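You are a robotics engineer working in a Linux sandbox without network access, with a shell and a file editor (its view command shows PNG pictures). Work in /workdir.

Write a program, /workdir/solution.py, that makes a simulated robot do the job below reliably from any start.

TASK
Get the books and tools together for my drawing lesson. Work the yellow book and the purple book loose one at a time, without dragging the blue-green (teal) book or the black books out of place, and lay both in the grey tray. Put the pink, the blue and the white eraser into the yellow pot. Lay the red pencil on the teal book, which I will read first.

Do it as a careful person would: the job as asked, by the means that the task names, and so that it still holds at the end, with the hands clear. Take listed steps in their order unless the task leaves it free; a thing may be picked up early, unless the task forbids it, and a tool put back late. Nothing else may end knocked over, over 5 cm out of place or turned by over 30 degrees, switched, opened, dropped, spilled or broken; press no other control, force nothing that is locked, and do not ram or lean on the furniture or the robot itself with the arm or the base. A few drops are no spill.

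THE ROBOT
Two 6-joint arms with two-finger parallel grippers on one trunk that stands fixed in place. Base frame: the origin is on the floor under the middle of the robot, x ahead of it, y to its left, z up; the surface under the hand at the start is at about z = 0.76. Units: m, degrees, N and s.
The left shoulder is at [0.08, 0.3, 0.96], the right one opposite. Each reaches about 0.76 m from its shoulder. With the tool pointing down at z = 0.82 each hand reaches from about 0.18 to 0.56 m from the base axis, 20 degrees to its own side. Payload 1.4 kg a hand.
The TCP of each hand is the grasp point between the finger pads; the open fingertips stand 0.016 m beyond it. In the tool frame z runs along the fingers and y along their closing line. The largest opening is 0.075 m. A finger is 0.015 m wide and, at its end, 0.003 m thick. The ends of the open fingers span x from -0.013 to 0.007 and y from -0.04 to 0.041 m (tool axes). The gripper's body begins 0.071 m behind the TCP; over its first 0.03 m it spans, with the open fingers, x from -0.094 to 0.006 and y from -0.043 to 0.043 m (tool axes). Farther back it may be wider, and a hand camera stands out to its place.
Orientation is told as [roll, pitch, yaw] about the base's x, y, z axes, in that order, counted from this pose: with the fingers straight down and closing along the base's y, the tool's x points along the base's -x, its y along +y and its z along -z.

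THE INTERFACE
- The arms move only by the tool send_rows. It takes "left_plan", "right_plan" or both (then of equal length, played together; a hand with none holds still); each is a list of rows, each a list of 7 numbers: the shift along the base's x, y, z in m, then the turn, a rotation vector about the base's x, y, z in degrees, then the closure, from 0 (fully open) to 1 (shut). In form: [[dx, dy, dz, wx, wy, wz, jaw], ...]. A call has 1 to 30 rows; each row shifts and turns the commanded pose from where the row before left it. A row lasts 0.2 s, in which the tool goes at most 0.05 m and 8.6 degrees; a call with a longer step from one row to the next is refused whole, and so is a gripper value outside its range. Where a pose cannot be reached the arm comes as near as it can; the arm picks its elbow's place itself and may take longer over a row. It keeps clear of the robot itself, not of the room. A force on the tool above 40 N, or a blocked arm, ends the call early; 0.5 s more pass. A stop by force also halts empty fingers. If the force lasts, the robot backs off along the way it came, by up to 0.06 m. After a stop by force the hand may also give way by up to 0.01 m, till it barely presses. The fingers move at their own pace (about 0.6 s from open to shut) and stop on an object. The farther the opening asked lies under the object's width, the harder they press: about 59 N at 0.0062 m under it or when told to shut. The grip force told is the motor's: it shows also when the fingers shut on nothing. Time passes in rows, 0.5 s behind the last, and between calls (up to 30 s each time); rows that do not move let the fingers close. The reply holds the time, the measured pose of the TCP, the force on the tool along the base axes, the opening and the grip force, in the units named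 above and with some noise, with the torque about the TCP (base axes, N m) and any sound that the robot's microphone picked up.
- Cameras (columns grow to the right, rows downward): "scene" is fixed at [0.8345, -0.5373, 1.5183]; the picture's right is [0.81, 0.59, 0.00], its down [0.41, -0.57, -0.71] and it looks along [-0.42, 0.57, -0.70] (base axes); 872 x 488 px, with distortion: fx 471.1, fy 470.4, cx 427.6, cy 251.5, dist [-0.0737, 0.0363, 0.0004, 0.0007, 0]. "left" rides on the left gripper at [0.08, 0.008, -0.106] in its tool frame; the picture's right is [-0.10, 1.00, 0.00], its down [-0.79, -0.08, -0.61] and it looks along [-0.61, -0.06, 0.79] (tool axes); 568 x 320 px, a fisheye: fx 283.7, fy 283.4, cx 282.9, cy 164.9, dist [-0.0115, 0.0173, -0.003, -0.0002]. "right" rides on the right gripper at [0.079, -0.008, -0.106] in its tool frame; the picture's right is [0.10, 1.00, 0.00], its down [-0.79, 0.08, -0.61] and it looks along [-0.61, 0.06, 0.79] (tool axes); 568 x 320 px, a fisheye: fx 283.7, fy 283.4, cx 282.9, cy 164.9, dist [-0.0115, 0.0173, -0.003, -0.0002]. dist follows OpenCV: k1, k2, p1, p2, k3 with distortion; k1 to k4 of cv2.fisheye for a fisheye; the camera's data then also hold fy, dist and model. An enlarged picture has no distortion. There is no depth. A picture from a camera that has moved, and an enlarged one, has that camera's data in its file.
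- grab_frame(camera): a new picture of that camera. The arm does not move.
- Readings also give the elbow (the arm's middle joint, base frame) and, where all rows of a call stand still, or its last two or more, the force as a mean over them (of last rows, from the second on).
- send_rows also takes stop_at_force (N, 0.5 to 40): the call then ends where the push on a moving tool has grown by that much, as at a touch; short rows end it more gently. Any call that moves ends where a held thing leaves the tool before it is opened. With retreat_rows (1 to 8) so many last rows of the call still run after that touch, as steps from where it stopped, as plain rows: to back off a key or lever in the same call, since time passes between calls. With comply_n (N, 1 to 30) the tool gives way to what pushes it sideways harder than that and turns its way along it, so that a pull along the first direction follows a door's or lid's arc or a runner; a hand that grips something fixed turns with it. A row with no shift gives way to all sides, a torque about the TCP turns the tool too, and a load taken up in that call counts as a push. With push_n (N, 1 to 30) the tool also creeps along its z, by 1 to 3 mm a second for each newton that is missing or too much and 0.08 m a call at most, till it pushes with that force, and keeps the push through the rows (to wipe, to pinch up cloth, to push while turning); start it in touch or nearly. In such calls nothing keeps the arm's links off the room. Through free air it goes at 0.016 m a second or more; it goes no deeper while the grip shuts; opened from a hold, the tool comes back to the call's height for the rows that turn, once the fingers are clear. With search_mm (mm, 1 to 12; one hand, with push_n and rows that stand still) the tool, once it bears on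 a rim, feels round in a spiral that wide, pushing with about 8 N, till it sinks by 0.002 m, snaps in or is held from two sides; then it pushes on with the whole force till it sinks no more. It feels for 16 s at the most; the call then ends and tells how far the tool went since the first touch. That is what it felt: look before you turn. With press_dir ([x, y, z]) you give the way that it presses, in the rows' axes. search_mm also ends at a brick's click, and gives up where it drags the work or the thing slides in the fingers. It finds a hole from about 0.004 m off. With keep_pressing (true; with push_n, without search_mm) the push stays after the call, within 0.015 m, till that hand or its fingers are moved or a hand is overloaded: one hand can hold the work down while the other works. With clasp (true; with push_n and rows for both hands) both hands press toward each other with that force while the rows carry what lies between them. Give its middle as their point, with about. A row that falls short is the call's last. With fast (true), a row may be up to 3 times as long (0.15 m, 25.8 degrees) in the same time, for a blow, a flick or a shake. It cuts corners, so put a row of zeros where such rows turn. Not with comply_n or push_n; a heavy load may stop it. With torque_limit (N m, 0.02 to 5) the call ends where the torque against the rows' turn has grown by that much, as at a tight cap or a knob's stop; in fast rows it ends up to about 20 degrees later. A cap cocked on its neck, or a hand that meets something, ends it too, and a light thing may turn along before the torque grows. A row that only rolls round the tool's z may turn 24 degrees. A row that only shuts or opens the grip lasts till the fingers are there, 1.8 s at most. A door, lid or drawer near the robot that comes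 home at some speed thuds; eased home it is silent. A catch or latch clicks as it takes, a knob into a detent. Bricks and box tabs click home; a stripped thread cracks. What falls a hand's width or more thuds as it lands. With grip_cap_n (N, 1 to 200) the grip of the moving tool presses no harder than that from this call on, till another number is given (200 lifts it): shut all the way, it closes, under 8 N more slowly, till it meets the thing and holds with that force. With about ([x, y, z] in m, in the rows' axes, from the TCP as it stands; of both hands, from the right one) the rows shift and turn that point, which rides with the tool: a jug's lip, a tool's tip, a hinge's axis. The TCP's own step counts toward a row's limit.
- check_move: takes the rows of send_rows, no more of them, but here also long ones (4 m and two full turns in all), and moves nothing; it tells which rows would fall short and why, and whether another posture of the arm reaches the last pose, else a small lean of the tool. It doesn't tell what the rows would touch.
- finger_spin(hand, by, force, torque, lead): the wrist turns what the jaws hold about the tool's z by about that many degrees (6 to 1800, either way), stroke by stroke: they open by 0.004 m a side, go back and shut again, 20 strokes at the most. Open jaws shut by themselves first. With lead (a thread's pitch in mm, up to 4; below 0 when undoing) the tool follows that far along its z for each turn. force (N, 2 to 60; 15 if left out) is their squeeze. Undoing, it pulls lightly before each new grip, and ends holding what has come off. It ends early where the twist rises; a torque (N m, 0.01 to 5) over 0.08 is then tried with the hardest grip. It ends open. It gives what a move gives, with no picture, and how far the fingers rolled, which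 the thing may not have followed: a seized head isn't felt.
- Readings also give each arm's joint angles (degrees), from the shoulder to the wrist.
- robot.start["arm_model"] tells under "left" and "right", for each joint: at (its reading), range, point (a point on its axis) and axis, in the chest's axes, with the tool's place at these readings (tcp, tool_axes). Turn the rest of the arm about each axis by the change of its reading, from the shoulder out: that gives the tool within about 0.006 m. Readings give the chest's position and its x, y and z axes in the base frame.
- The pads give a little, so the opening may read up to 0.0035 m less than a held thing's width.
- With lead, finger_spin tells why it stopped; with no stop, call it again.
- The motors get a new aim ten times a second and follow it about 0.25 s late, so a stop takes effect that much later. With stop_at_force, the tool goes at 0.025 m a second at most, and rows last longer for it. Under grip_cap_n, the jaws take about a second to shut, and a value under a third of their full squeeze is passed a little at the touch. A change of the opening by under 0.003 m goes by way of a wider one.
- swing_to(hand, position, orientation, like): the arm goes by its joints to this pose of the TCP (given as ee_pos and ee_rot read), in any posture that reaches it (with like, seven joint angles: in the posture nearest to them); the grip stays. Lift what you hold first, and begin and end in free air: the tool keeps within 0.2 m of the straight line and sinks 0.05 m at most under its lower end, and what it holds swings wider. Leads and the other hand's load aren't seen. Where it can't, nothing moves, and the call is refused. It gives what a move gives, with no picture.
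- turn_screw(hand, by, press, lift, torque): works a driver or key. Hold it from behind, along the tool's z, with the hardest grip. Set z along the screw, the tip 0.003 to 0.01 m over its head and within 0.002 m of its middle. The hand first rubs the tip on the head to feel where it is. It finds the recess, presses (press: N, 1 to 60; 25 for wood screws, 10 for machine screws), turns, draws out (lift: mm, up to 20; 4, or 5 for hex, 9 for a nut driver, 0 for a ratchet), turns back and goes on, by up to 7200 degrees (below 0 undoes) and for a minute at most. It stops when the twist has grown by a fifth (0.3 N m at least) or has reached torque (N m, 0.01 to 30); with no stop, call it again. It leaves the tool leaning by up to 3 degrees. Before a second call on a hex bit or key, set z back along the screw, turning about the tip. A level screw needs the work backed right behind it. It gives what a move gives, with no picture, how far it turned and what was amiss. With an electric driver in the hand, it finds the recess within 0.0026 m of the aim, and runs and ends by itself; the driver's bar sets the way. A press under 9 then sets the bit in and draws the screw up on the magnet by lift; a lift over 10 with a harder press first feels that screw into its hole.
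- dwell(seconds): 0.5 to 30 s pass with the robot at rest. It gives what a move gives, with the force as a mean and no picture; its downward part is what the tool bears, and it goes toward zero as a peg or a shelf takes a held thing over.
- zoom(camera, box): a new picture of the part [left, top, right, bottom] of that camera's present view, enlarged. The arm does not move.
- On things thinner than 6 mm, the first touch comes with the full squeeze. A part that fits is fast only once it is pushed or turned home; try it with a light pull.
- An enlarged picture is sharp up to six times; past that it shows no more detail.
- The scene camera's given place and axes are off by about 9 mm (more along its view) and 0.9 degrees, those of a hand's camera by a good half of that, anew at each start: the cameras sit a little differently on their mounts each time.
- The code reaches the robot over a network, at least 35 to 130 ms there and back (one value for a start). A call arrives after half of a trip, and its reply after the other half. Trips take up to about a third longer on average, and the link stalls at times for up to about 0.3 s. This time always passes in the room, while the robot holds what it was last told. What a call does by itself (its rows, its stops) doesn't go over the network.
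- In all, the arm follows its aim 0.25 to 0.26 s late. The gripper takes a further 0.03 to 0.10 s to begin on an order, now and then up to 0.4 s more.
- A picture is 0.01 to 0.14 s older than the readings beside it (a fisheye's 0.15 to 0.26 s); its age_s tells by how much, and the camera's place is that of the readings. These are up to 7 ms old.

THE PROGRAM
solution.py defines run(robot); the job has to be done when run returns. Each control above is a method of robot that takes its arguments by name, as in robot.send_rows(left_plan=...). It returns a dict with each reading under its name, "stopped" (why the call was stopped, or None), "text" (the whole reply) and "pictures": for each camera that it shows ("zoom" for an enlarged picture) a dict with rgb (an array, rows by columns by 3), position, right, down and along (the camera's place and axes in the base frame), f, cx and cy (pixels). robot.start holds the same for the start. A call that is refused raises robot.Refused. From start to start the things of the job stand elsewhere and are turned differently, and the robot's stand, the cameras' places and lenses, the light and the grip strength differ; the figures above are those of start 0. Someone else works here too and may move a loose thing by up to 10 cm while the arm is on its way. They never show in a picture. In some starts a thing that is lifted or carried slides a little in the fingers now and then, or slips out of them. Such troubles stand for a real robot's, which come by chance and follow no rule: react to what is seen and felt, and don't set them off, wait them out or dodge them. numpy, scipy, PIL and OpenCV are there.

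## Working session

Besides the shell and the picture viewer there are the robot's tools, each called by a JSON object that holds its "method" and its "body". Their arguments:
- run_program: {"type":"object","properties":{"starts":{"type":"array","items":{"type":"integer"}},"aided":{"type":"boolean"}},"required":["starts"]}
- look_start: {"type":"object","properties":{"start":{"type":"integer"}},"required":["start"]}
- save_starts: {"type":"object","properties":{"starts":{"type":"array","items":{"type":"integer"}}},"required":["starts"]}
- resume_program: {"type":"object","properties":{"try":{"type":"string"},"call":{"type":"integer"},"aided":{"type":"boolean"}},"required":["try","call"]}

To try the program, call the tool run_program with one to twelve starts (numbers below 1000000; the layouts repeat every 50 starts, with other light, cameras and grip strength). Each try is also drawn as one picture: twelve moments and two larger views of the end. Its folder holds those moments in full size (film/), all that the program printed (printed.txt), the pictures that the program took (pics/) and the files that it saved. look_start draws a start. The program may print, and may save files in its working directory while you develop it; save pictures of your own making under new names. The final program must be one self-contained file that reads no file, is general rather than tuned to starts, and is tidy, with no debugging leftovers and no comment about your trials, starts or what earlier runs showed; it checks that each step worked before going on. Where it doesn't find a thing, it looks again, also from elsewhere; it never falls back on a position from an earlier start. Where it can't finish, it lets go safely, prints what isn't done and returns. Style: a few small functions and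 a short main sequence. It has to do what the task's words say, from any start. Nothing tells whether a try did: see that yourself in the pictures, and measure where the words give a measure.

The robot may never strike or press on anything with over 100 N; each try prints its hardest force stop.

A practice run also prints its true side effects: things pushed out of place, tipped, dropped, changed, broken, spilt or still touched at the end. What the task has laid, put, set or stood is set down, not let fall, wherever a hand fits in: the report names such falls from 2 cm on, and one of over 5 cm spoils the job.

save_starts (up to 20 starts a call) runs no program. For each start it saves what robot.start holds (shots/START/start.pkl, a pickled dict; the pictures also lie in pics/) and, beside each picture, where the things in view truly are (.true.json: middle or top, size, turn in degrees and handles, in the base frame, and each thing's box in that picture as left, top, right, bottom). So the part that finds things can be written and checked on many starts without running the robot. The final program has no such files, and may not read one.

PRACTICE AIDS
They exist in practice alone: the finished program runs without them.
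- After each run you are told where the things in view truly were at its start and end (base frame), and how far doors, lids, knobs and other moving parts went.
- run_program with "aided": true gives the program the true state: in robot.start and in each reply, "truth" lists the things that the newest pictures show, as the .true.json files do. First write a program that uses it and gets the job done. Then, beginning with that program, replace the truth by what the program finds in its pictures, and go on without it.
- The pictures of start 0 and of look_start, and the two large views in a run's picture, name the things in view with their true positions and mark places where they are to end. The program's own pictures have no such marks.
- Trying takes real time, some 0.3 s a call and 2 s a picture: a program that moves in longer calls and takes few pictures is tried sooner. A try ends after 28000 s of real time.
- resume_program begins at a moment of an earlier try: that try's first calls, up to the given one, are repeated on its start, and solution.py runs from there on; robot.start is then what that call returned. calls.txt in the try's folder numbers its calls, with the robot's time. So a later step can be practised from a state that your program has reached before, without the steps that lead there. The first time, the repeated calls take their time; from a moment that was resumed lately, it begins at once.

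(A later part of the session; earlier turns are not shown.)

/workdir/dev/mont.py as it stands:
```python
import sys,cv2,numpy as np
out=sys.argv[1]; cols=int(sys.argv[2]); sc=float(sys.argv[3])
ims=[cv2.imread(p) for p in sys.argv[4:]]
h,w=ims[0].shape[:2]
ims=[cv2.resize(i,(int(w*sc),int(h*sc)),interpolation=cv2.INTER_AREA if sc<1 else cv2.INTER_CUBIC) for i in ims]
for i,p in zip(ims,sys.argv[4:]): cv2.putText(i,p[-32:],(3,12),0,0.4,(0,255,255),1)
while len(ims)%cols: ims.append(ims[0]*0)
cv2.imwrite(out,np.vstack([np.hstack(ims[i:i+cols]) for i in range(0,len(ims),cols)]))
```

```bash
cd /workdir; cat > dev/tab.py <<'E'
import json,pickle,sys,glob,numpy as np
ss=sorted(int(p.split('/')[-1]) for p in glob.glob('shots/*'))
for s in ss:
    d=pickle.load(open(f'shots/{s}/start.pkl','rb'))
    th={}
    for c in ['scene','left','right']:
        for t in json.load(open(f'shots/{s}/pics/000_{c}.true.json'))['things']:
            if t['name']=='book' and t['centre'][2]<0.9: continue
            th[t['name']]=t
    f=lambda n: '%.2f,%.2f,%4d'%(*th[n]['centre'][:2],th[n]['yaw']) if n in th else '-'
    print(s,'cam',np.round(d['pictures']['scene']['position'],1),'L',np.round(d['left_ee_pos'][:2],2),'R',np.round(d['right_ee_pos'][:2],2),'B',f('book'),'T',f('drawing tray'),'P',f('pencil pot')[:-5],'pen',f('two B pencil'),'|',f('big eraser'),'|',f('eraser'),'|',f('small eraser'))
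E
python3 dev/tab.py | tail -20; python3 dev/mont.py view/m1.png 3 0.75 shots/{6,7,8,12,13,18,20,21,22,23,24,25}/pics/000_scene.png
```

```text
20 cam [ 0.9 -0.8  1.8] L [0.4 0.3] R [ 0.4 -0.3] B 0.57,0.17,   5 T 0.62,-0.15,   0 P 0.43,-0.16 pen 0.42,0.04,  96 | 0.36,-0.06,  73 | 0.41,-0.24,  52 | 0.42,-0.42,  44
21 cam [ 0.1 -1.   1.7] L [0.4 0.3] R [ 0.39 -0.3 ] B 0.57,0.27,   5 T 0.67,-0.01, -92 P 0.40,-0.15 pen 0.33,-0.01, -54 | 0.39,0.10, -47 | 0.47,-0.32, 141 | 0.36,-0.32,-167
22 cam [ 0.9 -0.4  1.7] L [0.4 0.3] R [ 0.4 -0.3] B 0.57,0.22,   5 T 0.68,-0.04,  92 P 0.36,-0.17 pen 0.42,0.01,  -6 | 0.42,0.08, 167 | 0.43,-0.36,-160 | 0.37,-0.35,-130
23 cam [ 1.  -0.6  1.5] L [0.4 0.3] R [ 0.4 -0.3] B 0.62,0.22,   5 T 0.67,-0.10,   0 P 0.47,-0.16 pen 0.39,0.08, 123 | 0.49,0.03, 114 | 0.37,-0.20,  21 | 0.46,-0.38, -92
24 cam [0.6 0.5 1.6] L [0.4 0.3] R [ 0.4 -0.3] B 0.57,0.17,   5 T 0.62,-0.15,   0 P 0.36,-0.19 pen 0.40,-0.03,  83 | 0.45,0.05,  71 | 0.40,-0.29, -72 | 0.40,-0.38,-118
25 cam [ 1.  -0.5  1.5] L [0.4 0.3] R [ 0.39 -0.3 ] B 0.57,0.22,   5 T 0.62,-0.10,   0 P 0.39,-0.17 pen 0.37,-0.04, -91 | 0.37,0.11,-133 | 0.40,-0.34,  27 | 0.34,-0.38,   4
26 cam [0.9 0.4 1.7] L [0.4 0.3] R [ 0.4 -0.3] B 0.57,0.22,   5 T 0.62,-0.10,   0 P 0.42,-0.11 pen 0.43,0.09, -58 | 0.38,-0.02, 112 | 0.34,-0.30, 167 | 0.37,-0.21,  92
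27 cam [0.9 0.5 1.5] L [0.4 0.3] R [ 0.4 -0.3] B 0.57,0.22,   5 T 0.62,-0.10,   0 P 0.34,-0.15 pen 0.31,0.10, -76 | 0.41,-0.02,-134 | 0.31,-0.24,-126 | 0.45,-0.28, -68
28 cam [0.5 0.5 1.7] L [0.31 0.3 ] R [ 0.4 -0.3] B 0.52,0.22,   5 T 0.55,-0.08,-179 P 0.30,-0.18 pen 0.28,-0.01,  96 | 0.37,0.06, -90 | 0.39,-0.21, -86 | 0.42,-0.32,-155
29 cam [0.6 0.4 1.7] L [0.4 0.3] R [ 0.4 -0.3] B 0.57,0.17,   5 T 0.60,-0.14,   6 P 0.33,-0.22 pen 0.38,-0.05,-149 | 0.41,0.07,   1 | 0.49,-0.42,  81 | 0.30,-0.41, 135
30 cam [ 0.7 -1.2  1.2] L [0.4 0.3] R [ 0.4 -0.3] B 0.57,0.22,   5 T 0.62,-0.10,   0 P 0.36,-0.16 pen 0.33,0.07, 149 | 0.45,-0.02,  69 | 0.31,-0.25,  55 | 0.39,-0.33,  57
31 cam [1.  0.3 1.6] L [0.39 0.3 ] R [ 0.4 -0.3] B 0.57,0.27,   5 T 0.62,-0.05,   0 P 0.41,-0.09 pen 0.34,0.14,-164 | 0.41,0.08, -36 | 0.39,-0.31, -54 | 0.31,-0.20, -31
32 cam [0.8 0.5 1.6] L [0.31 0.3 ] R [ 0.4 -0.3] B 0.52,0.17,   5 T 0.57,-0.15,   0 P 0.31,-0.11 pen 0.31,0.06, 170 | 0.38,-0.03, 179 | 0.40,-0.23, -48 | 0.29,-0.24, -23
33 cam [0.9 0.8 1.8] L [0.31 0.3 ] R [ 0.4 -0.3] B 0.52,0.27,   5 T 0.57,-0.05,   0 P 0.30,-0.13 pen 0.34,0.17, -70 | 0.41,0.01, -97 | 0.34,-0.29,  14 | 0.27,-0.22,  94
34 cam [ 0.9 -0.6  1.4] L [0.31 0.3 ] R [ 0.4 -0.3] B 0.52,0.27,   5 T 0.63,-0.01, -86 P 0.32,-0.10 pen 0.28,0.08,-143 | 0.31,-0.01, 172 | 0.49,-0.26,  96 | 0.40,-0.33, -64
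35 cam [-0.3  1.4  1.2] L [0.4 0.3] R [ 0.4 -0.3] B 0.57,0.22,   5 T 0.62,-0.10,   0 P 0.38,-0.14 pen 0.32,0.02, -98 | 0.40,0.07,-168 | 0.42,-0.38,-118 | 0.36,-0.25, 177
36 cam [ 1.  -0.5  1.4] L [0.4 0.3] R [ 0.4 -0.3] B 0.57,0.27,   5 T 0.67,-0.04, -85 P 0.42,-0.15 pen 0.33,0.04,-117 | 0.42,0.07, -83 | 0.43,-0.32, -16 | 0.34,-0.16,-174
37 cam [ 0.9 -0.2  1.7] L [0.39 0.3 ] R [ 0.4 -0.3] B 0.57,0.27,   5 T 0.62,-0.05,   0 P 0.39,-0.10 pen 0.35,0.18,-130 | 0.46,0.00,  86 | 0.47,-0.27,-133 | 0.35,-0.24,-146
38 cam [ 0.9 -1.1  2.1] L [0.4 0.3] R [ 0.39 -0.3 ] B 0.57,0.27,   5 T 0.62,-0.05,   0 P 0.41,-0.09 pen 0.41,0.06, -26 | 0.47,0.18, -36 | 0.34,-0.30,  91 | 0.37,-0.32, -73
39 cam [ 0.9 -0.8  1.3] L [0.4 0.3] R [ 0.4 -0.3] B 0.57,0.17,   5 T 0.67,-0.13,  84 P 0.39,-0.20 pen 0.33,-0.03,  66 | 0.43,0.01,-109 | 0.38,-0.30, -16 | 0.35,-0.41,-106
```

View /workdir/view/m1.png

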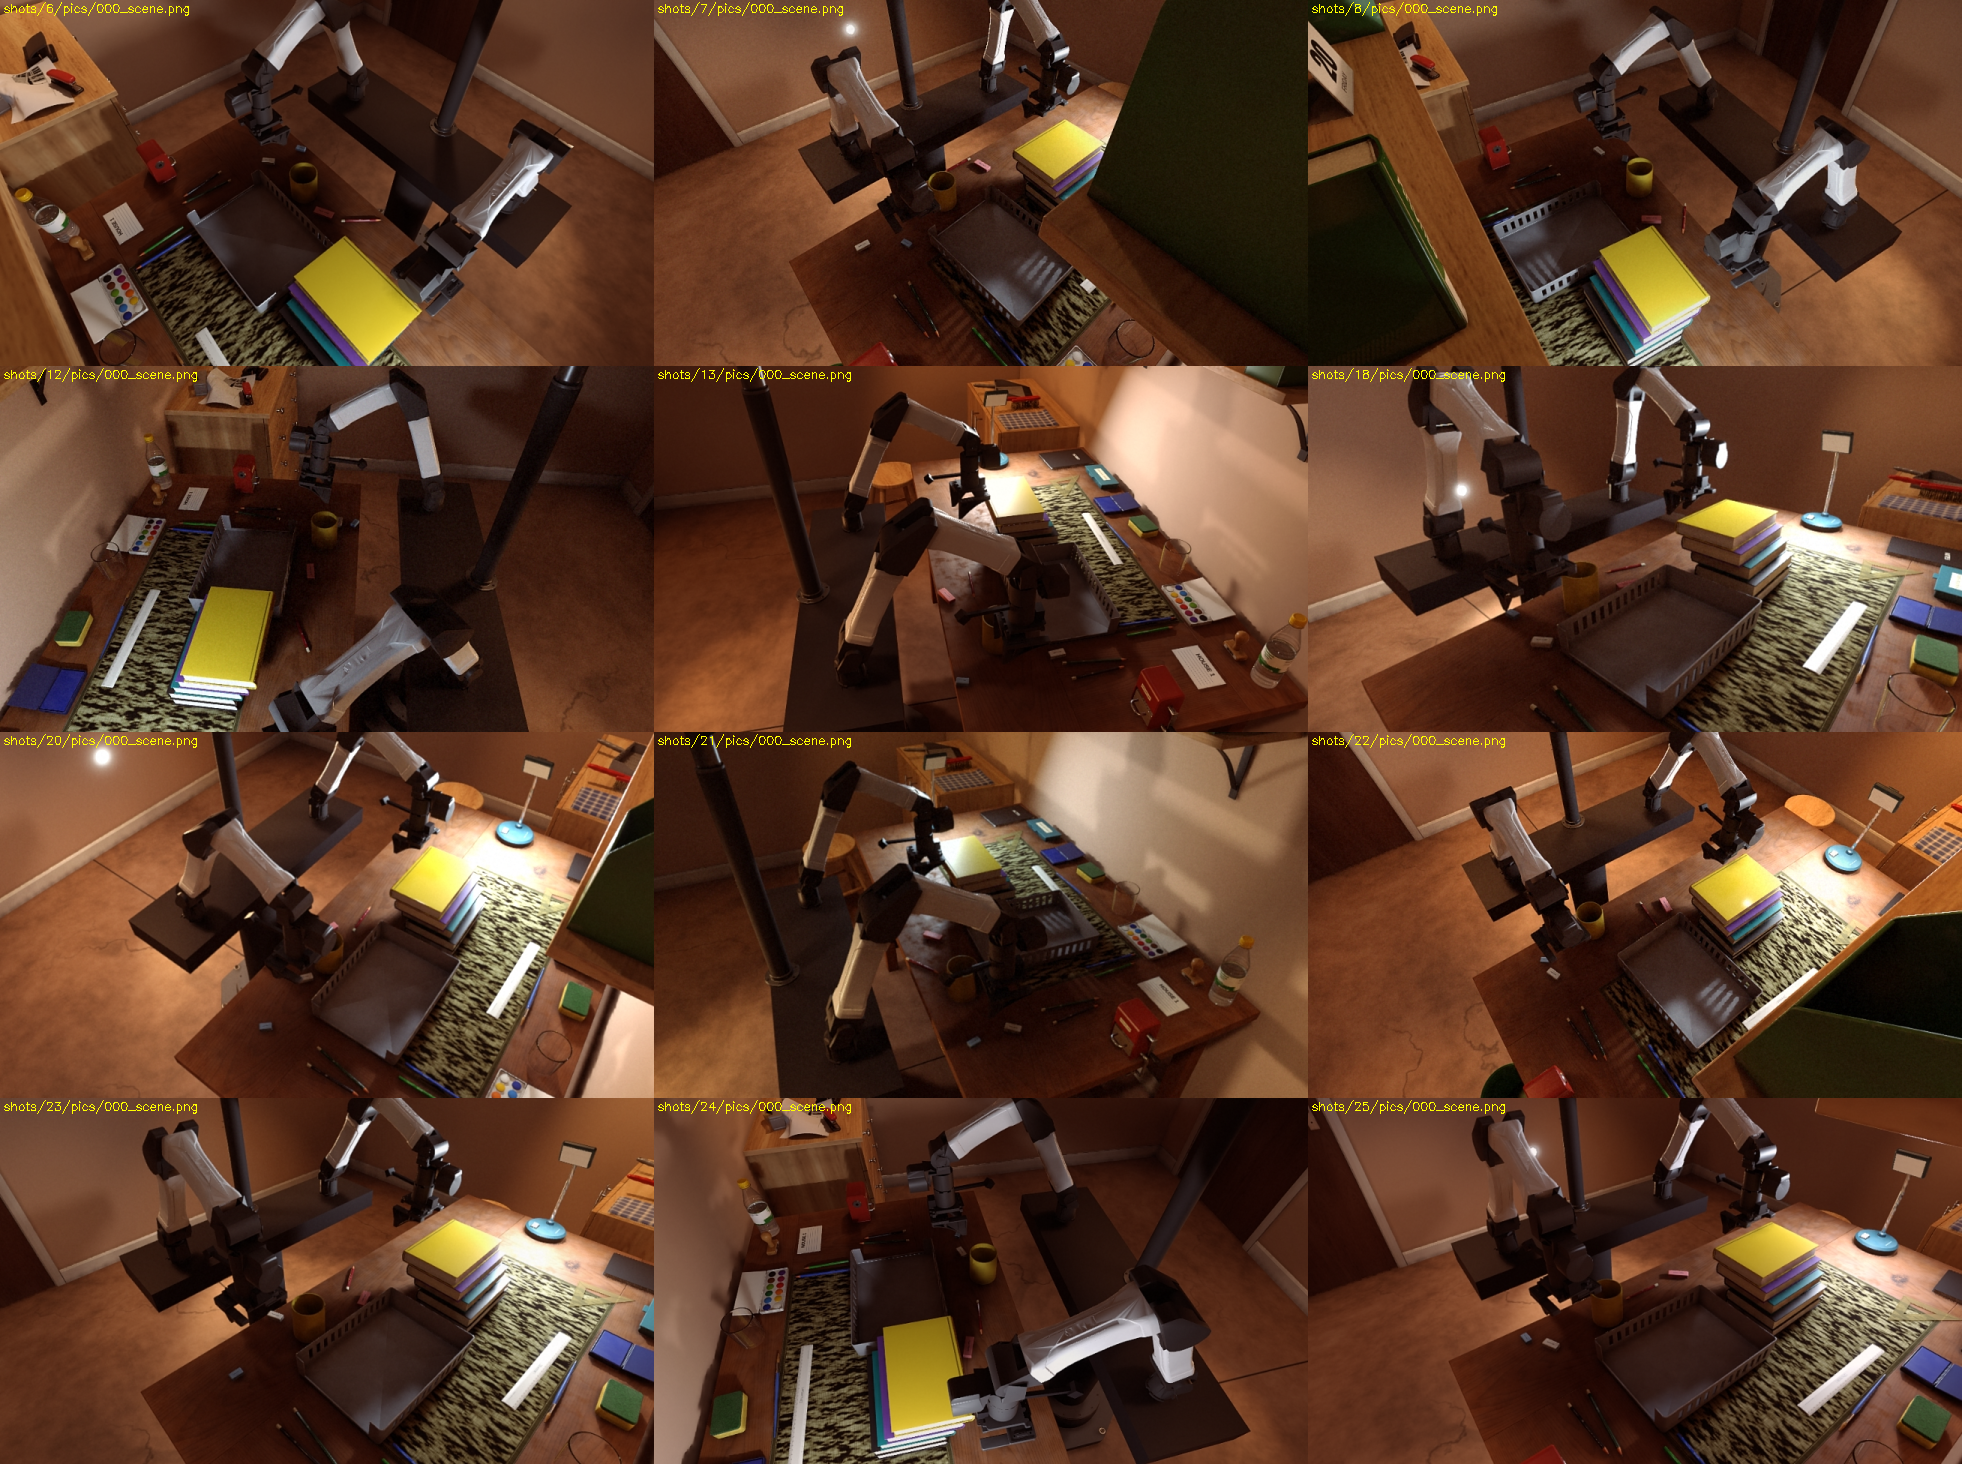

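```bash
cd /workdir
cat > dev/lib.py <<'E'
import numpy as np, cv2
from scipy.spatial.transform import Rotation as Rot
from scipy.optimize import least_squares
DOWN=np.diag([-1.,1,-1])
def rv(v): return Rot.from_rotvec(v).as_matrix()
def tool_R(rpy): return Rot.from_euler('xyz',rpy,degrees=True).as_matrix()@DOWN
def tool_rpy(R): return Rot.from_matrix(R@DOWN).as_euler('xyz',degrees=True)
class Kin:
    def __init__(s,m,chest=(0,0,0.96)):
        k=[0,1,3,4,5,6]
        s.at=np.array(m['at'])[k]; s.rng=np.array(m['range'])[k]; s.pt=np.array(m['point'])[k]+chest
        s.ax=np.array(m['axis'])[k]; s.ax/=np.linalg.norm(s.ax,axis=1)[:,None]
        s.tcp=np.array(m['tcp'])+chest; s.R=np.array(m['tool_axes']).T
    def fk(s,q,all=False):
        R=np.eye(3); t=np.zeros(3); P=[];A=[]
        Rs=Rot.from_rotvec(s.ax*np.radians(q-s.at)[:,None]).as_matrix()
        for Ri,p,a in zip(Rs,s.pt,s.ax):
            P.append(R@p+t);A.append(R@a)
            t=t+R@(p-Ri@p); R=R@Ri
        if all: return R@s.tcp+t,R@s.R,np.array(P),np.array(A)
        return R@s.tcp+t,R@s.R
    def ik(s,p,R,q=None):
        q=s.at.copy() if q is None else np.array(q,float)
        for i in range(60):
            pp,RR,P,A=s.fk(q,True)
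            e=np.r_[p-pp,0.2*Rot.from_matrix(R@RR.T).as_rotvec()]
            if np.linalg.norm(e)<2e-4: break
            J=np.vstack([np.cross(A,pp-P).T,0.2*A.T])
            d=np.degrees(J.T@np.linalg.solve(J@J.T+1e-4*np.eye(6),e))
            d*=min(1,25/np.abs(d).max())
            q=np.clip(q+d,s.rng[:,0],s.rng[:,1])
        return q,np.linalg.norm(e)
def camR(c): return np.array([c['right'],c['down'],c['along']]).T
def proj_c(c,X):
    X=np.atleast_2d(X); d=c.get('dist'); m=c.get('model')
    if m=='fisheye':
        r=np.hypot(X[:,0],X[:,1])+1e-12; th=np.arctan2(r,X[:,2])
        td=th*(1+d[0]*th**2+d[1]*th**4+d[2]*th**6+d[3]*th**8)
        x,y=X[:,0]/r*td,X[:,1]/r*td
    else:
        x,y=X[:,0]/X[:,2],X[:,1]/X[:,2]
        if m=='radial':
            r2=x*x+y*y;k=1+d[0]*r2+d[1]*r2**2+d[4]*r2**3
            x,y=x*k+2*d[2]*x*y+d[3]*(r2+2*x*x),y*k+d[2]*(r2+2*y*y)+2*d[3]*x*y
    return np.c_[c['f']*x+c['cx'],c.get('fy',c['f'])*y+c['cy']]
def proj(c,P): return proj_c(c,(np.atleast_2d(P)-c['position'])@camR(c))
def rays_c(c,uv):
    uv=np.atleast_2d(np.array(uv,float)); d=c.get('dist'); m=c.get('model')
    x=(uv[:,0]-c['cx'])/c['f'];y=(uv[:,1]-c['cy'])/c.get('fy',c['f'])
    if m=='fisheye':
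        td=np.hypot(x,y)+1e-12;th=td.copy()
        for i in range(8): th=td/(1+d[0]*th**2+d[1]*th**4+d[2]*th**6+d[3]*th**8)
        return np.c_[x/td*np.sin(th),y/td*np.sin(th),np.cos(th)]
    if m=='radial':
        x,y=cv2.undistortPoints(np.c_[x,y][:,None],np.eye(3),np.array(d,float))[:,0].T
    v=np.c_[x,y,np.ones(len(x))]; return v/np.linalg.norm(v,axis=1)[:,None]
def rays(c,uv): return rays_c(c,uv)@camR(c).T
def onz(c,uv,z):
    v=rays(c,uv); p=np.array(c['position']); return p+v*((z-p[2])/v[:,2])[:,None]
def side_R(heading,pitch,cam):
    """tool pointing along heading, pitched down; closing line in vertical plane; cam=+1 camera on left"""
    h,p=np.radians([heading,pitch])
    z=np.array([np.cos(h)*np.cos(p),np.sin(h)*np.cos(p),-np.sin(p)]); x=cam*np.array([-np.sin(h),np.cos(h),0])
    return np.c_[x,np.cross(z,x),z]
E
cat > dev/reach.py <<'E'
import sys; sys.path.insert(0,'dev')
from lib import *; import pickle
d=pickle.load(open('shots/0/start.pkl','rb'))
K={h:Kin(d['arm_model'][h]) for h in('left','right')}
print(K['left'].R, tool_R(d['left_ee_rot']))
for h in K:
 for bx in(.52,.57,.62):
  for by in (.17,.27):
   for cam in(1,-1):
    out=[]
    for head in (-40,-20,5,30,50):
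      ok=None
      for pitch in range(0,60,5):
        R=side_R(head,pitch,cam); p=np.array([bx-0.08,by-0.007,0.913])
        if K[h].ik(p,R)[1]<1e-3 and K[h].ik(p-0.04*R[:,2],R)[1]<1e-3: ok=pitch;break
      out.append(ok)
    print(h,bx,by,cam,out)
E
python3 dev/reach.py
```

```text
[[-1.      0.0079 -0.0045]
 [ 0.008   1.     -0.0045]
 [ 0.0045 -0.0045 -1.    ]] [[-0.99994822  0.008699   -0.00528138]
 [ 0.00872642  0.99994846 -0.00519007]
 [ 0.00523596 -0.00523589 -0.99997258]]
left 0.52 0.17 1 [10, 10, 5, 0, 15]
left 0.52 0.17 -1 [10, 10, 10, 5, None]
left 0.52 0.27 1 [10, 15, 10, 5, 5]
left 0.52 0.27 -1 [5, 10, 15, 10, None]
left 0.57 0.17 1 [10, 10, 5, 0, 10]
left 0.57 0.17 -1 [5, 10, 10, 5, None]
left 0.57 0.27 1 [5, 10, 10, 5, 0]
left 0.57 0.27 -1 [5, 10, 10, 5, None]
left 0.62 0.17 1 [5, 5, 0, 0, 5]
left 0.62 0.17 -1 [0, 5, 5, 0, None]
left 0.62 0.27 1 [5, 10, 5, 0, 0]
left 0.62 0.27 -1 [0, 5, 10, 5, 0]
right 0.52 0.17 1 [None, None, 0, 0, 0]
right 0.52 0.17 -1 [None, None, 0, 0, 0]
right 0.52 0.27 1 [None, None, 0, 0, 0]
right 0.52 0.27 -1 [None, None, None, 0, 0]
right 0.57 0.17 1 [None, 0, 0, 0, 0]
right 0.57 0.17 -1 [None, None, 0, 0, 0]
right 0.57 0.27 1 [None, None, 0, 0, 0]
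right 0.57 0.27 -1 [None, None, None, 0, 0]
right 0.62 0.17 1 [None, 0, 0, 0, 0]
right 0.62 0.17 -1 [None, None, 0, 0, 0]
right 0.62 0.27 1 [None, None, 0, 0, 0]
right 0.62 0.27 -1 [None, None, None, 0, 0]
```

```bash
cd /workdir; cat > dev/ex1.py <<'E'
import pickle
LOG=[]
def run(robot):
    cmd={h:[np.array(robot.start[h+'_ee_pos']),tool_R(robot.start[h+'_ee_rot'])] for h in('left','right')}
    def move(h,p,R,jaw=0):
        p0,R0=cmd[h]; d=np.array(p)-p0; w=Rot.from_matrix(R@R0.T).as_rotvec(degrees=True)
        n=int(max(np.linalg.norm(d)/0.035,np.linalg.norm(w)/7))+1
        r=robot.send_rows(**{h+'_plan':[[*(d/n),*(w/n),jaw]]*n+[[0]*6+[jaw]]*2}); cmd[h]=[np.array(p),R]
        print('cmd',h,np.round(p,4),np.round(tool_rpy(R),1),'->',r[h+'_ee_pos'],r[h+'_ee_rot'],r[h+'_contact_force'],r['stopped'],list(r.get('pictures',{})))
        return r
    def grab(c):
        r=robot.grab_frame(camera=c); LOG.append((c,r)); return r
    def zoom(c,P,half):
        cam=robot.start['pictures']['scene'] if c=='scene' else grab(c)['pictures'][c]
        u,v=proj(cam,P)[0]
        r=robot.zoom(camera=c,box=[int(u-half*1.4),int(v-half),int(u+half*1.4),int(v+half)]); LOG.append(('zoom',r)); return r
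    r=move('right',[0.36,-0.3,1.02],DOWN); print(r['text']); print(list(r))
    move('left',[0.33,0.3,1.02],DOWN)
    r=grab('right'); print(r['text']); grab('left')
    r=zoom('scene',[0.38,-0.3,1.08],60); print(r['text']); print({k:v if k!='rgb' else v.shape for k,v in r['pictures']['zoom'].items()})
    zoom('scene',[0.72,-0.12,0.8],100)
    zoom('scene',[0.64,0.17,0.86],60)
    zoom('scene',[0.42,-0.19,0.81],45)
    for yaw,jaw in((50,0),(50,0.7),(-40,0.7),(-40,0)):
        move('right',[0.52,-0.42,1.0],tool_R([0,0,yaw]),jaw)
        zoom('scene',[0.53,-0.41,1.08],105)
    move('right',[0.36,-0.3,1.02],DOWN)
    move('left',[0.42,0.17,1.05],DOWN); r=zoom('left',[0.6,0.17,0.9],100);print({k:v if k!='rgb' else v.shape for k,v in r['pictures']['zoom'].items()})
    move('left',[0.42,0.05,1.0],tool_R([0,0,-30])); grab('left')
    move('left',[0.55,0.0,1.05],tool_R([0,-10,-30])); grab('left')
    move('left',[0.42,0.17,1.05],DOWN)
    move('left',[0.45,0.17,1.0],side_R(5,40,1)); grab('left')
    move('left',[0.47,0.165,0.92],side_R(5,15,1)); grab('left')
    zoom('scene',[0.44,0.17,0.93],70)
    pickle.dump(LOG,open('log.pkl','wb'))
E
cat dev/lib.py dev/ex1.py > solution.py
```

```text
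(no output)
```

{"method": "run_program", "body": {"starts": [2], "aided": true}}

```text
start 2: the program crashed; ended at 16 s after 20 calls; force stops 0; side effects: none; picture: runs/004_start2/film.png
truly, at the start (base frame, m): book middle [0.62, 0.172, 0.913], turned 5.0 degrees; drawing tray middle [0.724, -0.122, 0.792], turned -86.0 degrees; book middle [0.64, 0.172, 0.879], turned 5.0 degrees; big eraser middle [0.454, -0.039, 0.766], turned 112.0 degrees; pencil pot middle [0.419, -0.189, 0.81], turned -161.0 degrees; eraser middle [0.47, -0.274, 0.766], turned -170.0 degrees; small eraser middle [0.403, -0.395, 0.765], turned 84.0 degrees; two B pencil middle [0.37, 0.039, 0.764], turned -55.0 degrees; book middle [0.66, 0.18, 0.845], turned 5.0 degrees; book middle [0.68, 0.176, 0.811], turned 5.0 degrees; book middle [0.68, 0.18, 0.777], turned 5.0 degrees; hard pencil middle [0.7, -0.4, 0.764], turned -8.0 degrees; soft pencil middle [0.695, -0.435, 0.764], turned 3.0 degrees
truly, at the end (base frame, m): book middle [0.62, 0.172, 0.913], turned 5.0 degrees; drawing tray middle [0.724, -0.122, 0.792], turned -86.0 degrees; book middle [0.64, 0.172, 0.879], turned 5.0 degrees; big eraser middle [0.454, -0.039, 0.766], turned 112.0 degrees; pencil pot middle [0.419, -0.189, 0.81], turned -161.0 degrees; eraser middle [0.47, -0.274, 0.766], turned -170.0 degrees; small eraser middle [0.403, -0.395, 0.765], turned 84.0 degrees; two B pencil middle [0.37, 0.039, 0.764], turned -55.0 degrees; book middle [0.66, 0.18, 0.845], turned 5.0 degrees; book middle [0.68, 0.176, 0.811], turned 5.0 degrees; book middle [0.68, 0.18, 0.777], turned 5.0 degrees
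truly, parts that move: eraser drawer slides from 0 (shut) to 320 (open) mm: 0 at the start, 0 to 0 on the way, 0 at the end
.0, 1.0]]
['stopped', 'text', 't', 'left_ee_pos', 'left_ee_rot', 'left_contact_force', 'left_mean force', 'left_ft_torque', 'left_grip_width', 'left_grasp_force', 'left_joint angles', 'left_elbow', 'right_ee_pos', 'right_ee_rot', 'right_contact_force', 'right_mean force', 'right_ft_torque', 'right_grip_width', 'right_grasp_force', 'right_joint angles', 'right_elbow', "right joints allow a turn about the tool's z of", 'chest position', 'chest axes', 'truth', 'pictures']
cmd left [0.33 0.3  1.02] [0. 0. 0.] -> [0.3302, 0.3, 1.0165] [-0.4, 0.6, 0.0] [1.3, -0.1, -0.6] None []
taken
3.97 times; it has an f, cx and cy of its own
{'position': array([ 0.9932, -0.8275,  1.2109]), 'right': array([0.7977, 0.603 , 0.    ]), 'down': array([ 0.1996, -0.2641, -0.9436]), 'along': array([-0.569 ,  0.7528, -0.331 ]), 'f': 2232.4, 'cx': 925.6, 'cy': 640.4, 'age_s': 0.097, 'rgb': (487, 872, 3)}
cmd right [ 0.52 -0.42  1.  ] [ 0.  0. 50.] -> [0.3908, -0.3249, 1.0136] [-0.2, -0.7, 10.4] [2.1, 1.0, 0.8] None []
cmd right [ 0.52 -0.42  1.  ] [ 0.  0. 50.] -> [0.391, -0.3244, 1.0135] [-0.2, -0.7, 10.4] [1.1, -0.1, 0.2] None []
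cmd right [ 0.52 -0.42  1.  ] [  0.   0. -40.] -> [0.3921, -0.3243, 1.0113] [-0.4, -0.3, -78.7] [3.0, -0.2, 0.6] None []
cmd right [ 0.52 -0.42  1.  ] [  0.   0. -40.] -> [0.3924, -0.3251, 1.0113] [-0.4, -0.3, -79.2] [1.1, 0.4, 0.2] None []
cmd right [ 0.36 -0.3   1.02] [0. 0. 0.] -> [0.2435, -0.2097, 1.0314] [0.5, -0.5, -41.8] [2.6, -0.4, 2.5] None []
cmd left [0.42 0.17 1.05] [0. 0. 0.] -> [0.3486, 0.2741, 1.0271] [-0.4, -0.4, -0.2] [-3.6, 1.1, -3.1] None []
Traceback (most recent call last):
  File "solution.py", line 92, in run
    move('left',[0.42,0.17,1.05],DOWN); r=zoom('left',[0.6,0.17,0.9],100);print({k:v if k!='rgb' else v.shape for k,v in r['pictures']['zoom'].items()})
                                          ~~~~^^^^^^^^^^^^^^^^^^^^^^^^^^^
  File "solution.py", line 80, in zoom
    r=robot.zoom(camera=c,box=[int(u-half*1.4),int(v-half),int(u+half*1.4),int(v+half)]); LOG.append(('zoom',r)); return r
Refused: 349 is not a number from 0 to 320
```

```bash
cd /workdir; ls runs/004_start2 runs/004_start2/pics; cut -c1-300 runs/004_start2/printed.txt | head -32; cut -c1-400 runs/004_start2/calls.txt
```

```text
runs/004_start2:
calls.txt
film
film.png
pics
printed.txt
solution.py

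runs/004_start2/pics:
000_left.json
000_left.png
000_right.json
000_right.png
000_scene.json
000_scene.png
003_right.json
003_right.png
004_left.json
004_left.png
005_zoom.json
005_zoom.png
006_zoom.json
006_zoom.png
007_zoom.json
007_zoom.png
008_zoom.json
008_zoom.png
011_zoom.json
011_zoom.png
013_zoom.json
013_zoom.png
016_zoom.json
016_zoom.png
018_zoom.json
018_zoom.png
021_left.json
021_left.png
cmd right [ 0.36 -0.3   1.02] [0. 0. 0.] -> [0.3574, -0.2999, 1.0147] [-0.3, 0.9, 0.5] [1.0, 1.0, -1.4] None []
t: 2.0
left_ee_pos: [0.3971, 0.2999, 0.8852]
left_ee_rot: [-0.4, 0.0, -0.2]
left_contact_force: [0.5, -0.1, -0.3]
left_mean force: [0.07, 0.31, -0.19]
left_ft_torque: [-0.03, -0.01, 0.0]
left_grip_width: 0.075
left_grasp_force: 0.0
left_joint angles: [-0.2, 26.7, 0.0, 93.2, 60.1, 89.6, -0.3]
left_elbow: [0.199, 0.2998, 1.1959]
right_ee_pos: [0.3574, -0.2999, 1.0147]
right_ee_rot: [-0.3, 0.9, 0.5]
right_contact_force: [1.0, 1.0, -1.4]
right_mean force: [0.6, 0.35, -2.18]
right_ft_torque: [-0.04, -0.04, 0.04]
right_grip_width: 0.075
right_grasp_force: 0.0
right_joint angles: [0.2, 16.9, 0.0, 77.5, 86.6, 90.3, -0.3]
right_elbow: [0.1569, -0.3001, 1.2129]
right joints allow a turn about the tool's z of: [120.0, -120.0]
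chest position: [-0.0, -0.0, 0.96]
chest axes: [[1.0, 0.0, 0.0], [0.0, 1.0, 0.0], [0.0, 0.0, 1.0]]
['stopped', 'text', 't', 'left_ee_pos', 'left_ee_rot', 'left_contact_force', 'left_mean force', 'left_ft_torque', 'left_grip_width', 'left_grasp_force', 'left_joint angles', 'left_elbow', 'right_ee_pos', 'right_ee_rot', 'right_contact_force', 'right_mean force', 'right_ft_torque', 'right_grip_width'
cmd left [0.33 0.3  1.02] [0. 0. 0.] -> [0.3302, 0.3, 1.0165] [-0.4, 0.6, 0.0] [1.3, -0.1, -0.6] None []
taken
3.97 times; it has an f, cx and cy of its own
{'position': array([ 0.9932, -0.8275,  1.2109]), 'right': array([0.7977, 0.603 , 0.    ]), 'down': array([ 0.1996, -0.2641, -0.9436]), 'along': array([-0.569 ,  0.7528, -0.331 ]), 'f': 2232.4, 'cx': 925.6, 'cy': 640.4, 'age_s': 0.097, 'rgb': (487, 872, 3)}
cmd right [ 0.52 -0.42  1.  ] [ 0.  0. 50.] -> [0.3908, -0.3249, 1.0136] [-0.2, -0.7, 10.4] [2.1, 1.0, 0.8] None []
cmd right [ 0.52 -0.42  1.  ] [ 0.  0. 50.] -> [0.391, -0.3244, 1.0135] [-0.2, -0.7, 10.4] [1.1, -0.1, 0.2] None []
cmd right [ 0.52 -0.42  1.  ] [  0.   0. -40.] -> [0.3921, -0.3243, 1.0113] [-0.4, -0.3, -78.7] [3.0, -0.2, 0.6] None []
cmd right [ 0.52 -0.42  1.  ] [  0.   0. -40.] -> [0.3924, -0.3251, 1.0113] [-0.4, -0.3, -79.2] [1.1, 0.4, 0.2] None []
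1 2.0 s send_rows
2 4.0 s send_rows
3 4.1 s grab_frame
4 4.3 s grab_frame
5 4.4 s zoom
6 4.5 s zoom
7 4.7 s zoom
8 4.8 s zoom
9 6.0 s send_rows
10 6.0 s zoom
11 7.5 s send_rows
12 7.6 s zoom
13 11.3 s send_rows
14 11.4 s zoom
15 13.0 s send_rows
16 13.1 s zoom
17 15.0 s send_rows
18 16.0 s send_rows
19 16.1 s grab_frame
```

```bash
cd /workdir; P=runs/004_start2/pics; python3 - <<'E'
import cv2,numpy as np
P='runs/004_start2/pics/'
ims=[cv2.resize(cv2.imread(P+f'{n:03d}_zoom.png'),(872,487)) for n in (5,6,7,8)]
ims=[(255*(i/255.)**0.6).astype('uint8') for i in ims]
cv2.imwrite('view/m1.png',np.vstack([np.hstack(ims[:2]),np.hstack(ims[2:])]))
E
```

```text
(no output)
```

View /workdir/view/m1.png

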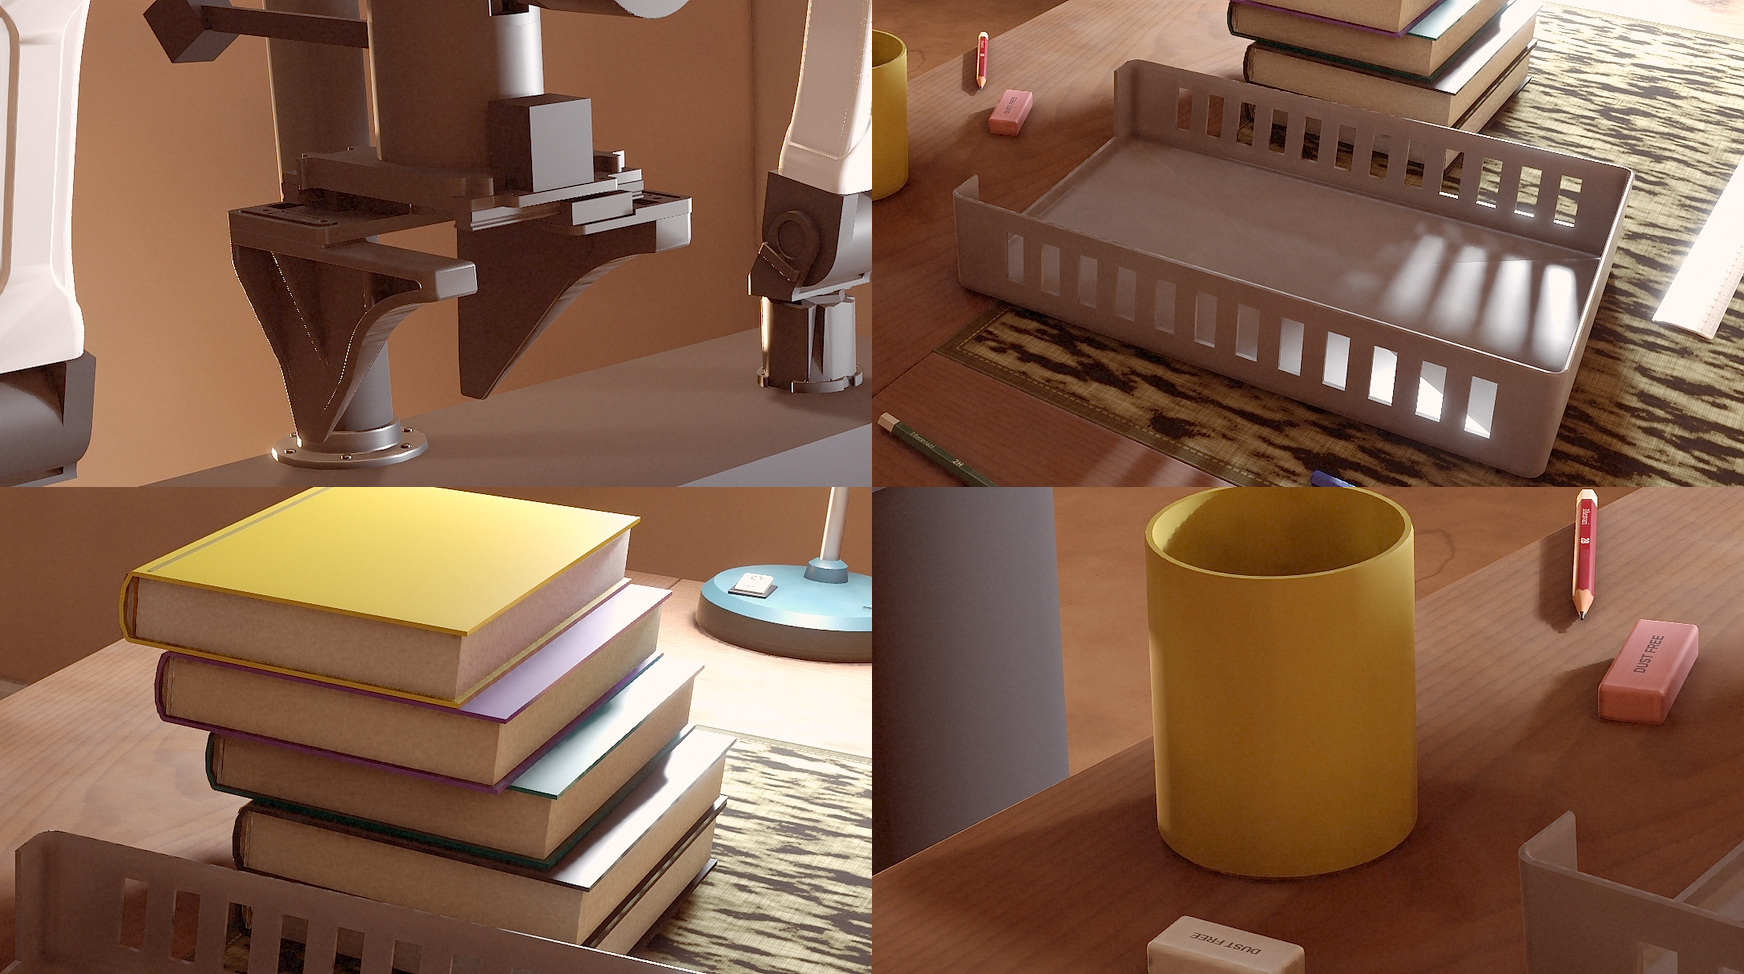

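```bash
cd /workdir; cat > dev/truecam.py <<'E'
import sys; sys.path.insert(0,'dev')
from lib import *; import pickle,json,itertools
def corners(t):
    s=np.array(t['size'])
    if t['name']=='book': s=s[[1,2,0]]
    c=np.array(list(itertools.product([-.5,.5],repeat=3)))*s
    return c@rv([0,0,np.radians(t['yaw'])]).T+t['centre']
def moved(c,x):
    R=rv(x[3:])@camR(c); d=dict(c); d.update(position=c['position']+x[:3],right=R[:,0],down=R[:,1],along=R[:,2]); return d
def fitcam(c,things):
    things=[t for t in things if 'box' in t and 'size' in t and t['tilt'] in(0,90)]
    h,w=c['rgb'].shape[:2]
    def res(x):
        d=moved(c,x); r=[]
        for t in things:
            uv=proj(d,corners(t)); b=np.array(t['box']); ok=(b>0)&(b<[w,h,w,h])
            r+=list((np.r_[uv.min(0),uv.max(0)]-b)[ok])
        return np.r_[r,x[:3]*20]
    s=least_squares(res,np.zeros(6),loss='soft_l1'); return s.x,np.median(np.abs(s.fun)),len(s.fun)
if __name__=='__main__':
  for s in range(12):
    d=pickle.load(open(f'shots/{s}/start.pkl','rb'))
    for c in('left','right','scene'):
        x,e,n=fitcam(d['pictures'][c],json.load(open(f'shots/{s}/pics/000_{c}.true.json'))['things'])
        tcp=''
        if c!='scene':
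            v=np.array(d[c+'_ee_pos'])-d['pictures'][c]['position']; tcp=np.round(1000*(x[:3]+rv(x[3:])@v-v))
        print(s,c,np.round(x[:3]*1000),np.round(np.degrees(x[3:]),1),round(e,2),n,'tcp',tcp)
E
python3 dev/truecam.py
```

```text
0 left [-79.   0.  -6.] [ -0.8 -10.8   2.8] 6.87 47 tcp [-60.   3.  11.]
0 right [ 2.  9. -7.] [-0.7  2.8 -0.2] 1.51 41 tcp [ -4.   7. -11.]
0 scene [ -1. -10.  -9.] [-0.1  0.2  0.1] 1.0 53 tcp 
1 left [-10.  -4.  -1.] [ 1.  -1.1 -0. ] 2.99 45 tcp [-8. -2.  1.]
1 right [-13.  -1. -12.] [-0.4 -3.7  2.8] 2.01 45 tcp [-7.  2. -6.]
1 scene [ -4. -27.  60.] [2.5 0.1 0. ] 1.37 53 tcp 
2 left [-34. -14.   4.] [ 3.6 -5.8  6.9] 4.38 42 tcp [-24.   3.  12.]
2 right [-13.   3.   3.] [ 1.  -0.9 -0.8] 1.61 43 tcp [-11.   3.   5.]
2 scene [  9.  -3. -13.] [-0.2  0.  -0.2] 1.17 53 tcp 
3 left [-30. -12.   0.] [-0.3 -4.1  0.1] 4.36 46 tcp [-22. -13.   6.]
3 right [-10.   9.   3.] [-0.4 -1.4 -4.7] 1.54 46 tcp [-7.  2.  5.]
3 scene [-30. -19. -35.] [ 1.8 -2.  -1.1] 1.37 55 tcp 
4 left [-88.  21. -48.] [ -0.1 -17.4  -0.8] 7.29 33 tcp [-59.  19. -20.]
4 right [-8.  1. -5.] [ 0.9 -2.8  2.5] 1.95 41 tcp [-4.  6. -0.]
4 scene [29. -7.  1.] [ 1.5  0.5 -1.1] 0.89 55 tcp 
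5 left [ -8. -13.   5.] [-2.1 -1.4  2.3] 1.89 43 tcp [ -5. -14.   7.]
5 right [-15.  -0.   4.] [-0.  -0.5 -0.6] 1.8 45 tcp [-14.  -1.   5.]
5 scene [11.  9. -9.] [-0.9  1.5  0.7] 1.85 53 tcp 
6 left [-5. -2.  7.] [-1.9  0.5 -1.6] 1.29 43 tcp [-7. -8.  7.]
6 right [ -8.   3. -10.] [ 0.6 -4.5 -2.1] 1.86 46 tcp [ 1.  1. -3.]
6 scene [ -3. -28.  33.] [ 1.5 -0.1 -0. ] 0.72 51 tcp 
7 left [-20.  18.  -4.] [-0.5 -2.8 -1.1] 7.8 41 tcp [-15.  15.   0.]
7 right [-13.  11.  -2.] [-0.5 -3.1 -5. ] 1.8 47 tcp [-7.  3.  3.]
7 scene [  5. -12.   4.] [ 1.2 -0.1 -0.1] 1.16 61 tcp 
8 left [-56.  -7. -15.] [ 1.1 -9.3  3.7] 10.51 37 tcp [-40.   1.  -1.]
8 right [2. 8. 7.] [ 0.5  2.3 -2.8] 1.58 43 tcp [-2.  5.  4.]
8 scene [  1. -18.  40.] [ 1.8  0.7 -0.2] 0.86 53 tcp 
9 left [-102.  -52.  -47.] [  2.2 -17.    5.6] 12.51 41 tcp [-74. -39. -18.]
9 right [-6. -3. -5.] [-0.6 -3.8  2. ] 1.65 45 tcp [ 1. -1.  0.]
9 scene [ 18.   3. -27.] [0.3 0.8 0.8] 1.04 55 tcp 
10 left [-92. -31. -34.] [  1.7 -15.    5.1] 10.78 44 tcp [-67. -20. -10.]
10 right [-3. 12.  1.] [-1.  -0.5 -3.3] 1.93 46 tcp [-2.  6.  2.]
10 scene [31.  5. -3.] [-0.1  2.5  0.9] 1.89 53 tcp 
11 left [-33.  18.  -4.] [-2.2 -1.1 -5.4] 5.0 44 tcp [-32.   7.  -2.]
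11 right [-7. 17.  4.] [-2.1  2.3 -5.8] 1.46 42 tcp [-11.   5.   0.]
11 scene [ 17. -19.  -1.] [ 0.2  1.4 -0.3] 1.11 54 tcp 
```

```bash
cd /workdir
cat > dev/exlib.py <<'E'
import pickle
LOG=[]
class Ex:
    def __init__(s,robot):
        s.robot=robot; s.r=robot.start; s.jaw={'left':0,'right':0}
        s.scene=robot.start['pictures'].get('scene') or robot.grab_frame(camera='scene')['pictures']['scene']
    def pose(s,h): return np.array(s.r[h+'_ee_pos']),tool_R(s.r[h+'_ee_rot'])
    def move(s,h,p,R,jaw=None,v=0.035,wv=7,**k):
        if jaw is not None: s.jaw[h]=jaw
        jaw=s.jaw[h]
        p0,R0=s.pose(h); d=np.array(p)-p0; w=Rot.from_matrix(R@R0.T).as_rotvec(degrees=True)
        n=min(28,int(max(np.linalg.norm(d)/v,np.linalg.norm(w)/wv))+1)
        return s.rows(h,[[*(d/n),*(w/n),jaw]]*n+[[0]*6+[jaw]]*2,f'cmd {np.round(p,4)} {np.round(tool_rpy(R),1)}',**k)
    def rows(s,h,rows,tag='rows',**k):
        s.jaw[h]=rows[-1][6]
        r=s.r=s.robot.send_rows(**{h+'_plan':[[float(x) for x in q] for q in rows]},**k)
        print(h,tag,'->',r[h+'_ee_pos'],r[h+'_ee_rot'],'F',r[h+'_contact_force'],'T',r[h+'_ft_torque'],'w',r[h+'_grip_width'],r[h+'_grasp_force'],r['stopped'],[l for l in r['text'].split('\n') if not l.startswith(('left','right','chest','t:'))])
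        return r
    def grab(s,c):
        r=s.robot.grab_frame(camera=c); LOG.append((c,r,s.r)); return r
    def zoom(s,c,P,half):
        cam=s.scene if c=='scene' else s.grab(c)['pictures'][c]
        u,v=proj(cam,P)[0]; H,W=cam['rgb'].shape[:2]
        r=s.robot.zoom(camera=c,box=[int(x) for x in np.clip([u-half*1.78,v-half,u+half*1.78,v+half],0,[W,H,W,H])]); LOG.append(('zoom',r,s.r)); return r
    def save(s): pickle.dump(LOG,open('log.pkl','wb'))
E
cat > dev/ex2.py <<'E'
def run(robot):
    e=Ex(robot)
    try:
        e.move('right',[0.36,-0.3,1.0],DOWN); e.move('left',[0.33,0.3,1.0],DOWN)
        e.grab('right'); e.grab('left')
        P=np.array([0.52,-0.45,0.98]); v=P+[0,0,0.04]-e.scene['position']; v/=np.linalg.norm(v)
        z=np.array([0,0,-1.]); z-=v*(z@v); z/=np.linalg.norm(z)
        e.move('right',P,np.c_[v,np.cross(z,v),z],0.0); e.zoom('scene',P-0.06*z,80)
        e.move('right',P,np.c_[v,np.cross(z,v),z],0.75); e.zoom('scene',P-0.06*z,80)
        e.move('right',P,np.c_[np.cross(v,z),v,z],0.75); e.zoom('scene',P-0.06*z,80)
        e.move('right',[0.40,-0.28,1.0],DOWN,0); e.grab('right')
        e.move('right',[0.46,-0.2,1.0],tool_R([0,-8,10]),0); e.grab('right')
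        e.move('right',[0.56,-0.2,1.05],tool_R([0,-28,10]),0); e.grab('right')
        e.move('right',[0.36,-0.3,1.0],DOWN)
        e.move('left',[0.42,0.17,1.08],tool_R([0,-22,0])); r=e.zoom('left',[0.6,0.17,0.92],120);print({k:v if k!='rgb' else v.shape for k,v in r['pictures']['zoom'].items()})
        e.move('left',[0.38,0.05,0.99],tool_R([0,0,0])); e.grab('left')
        e.move('left',[0.45,0.17,1.0],side_R(5,40,1)); e.grab('left')
        e.move('left',[0.47,0.165,0.92],side_R(5,15,1)); e.grab('left')
        e.zoom('scene',[0.44,0.17,0.93],70)
    finally: e.save()
E
cat dev/lib.py dev/exlib.py dev/ex2.py > solution.py
```

```text
(no output)
```

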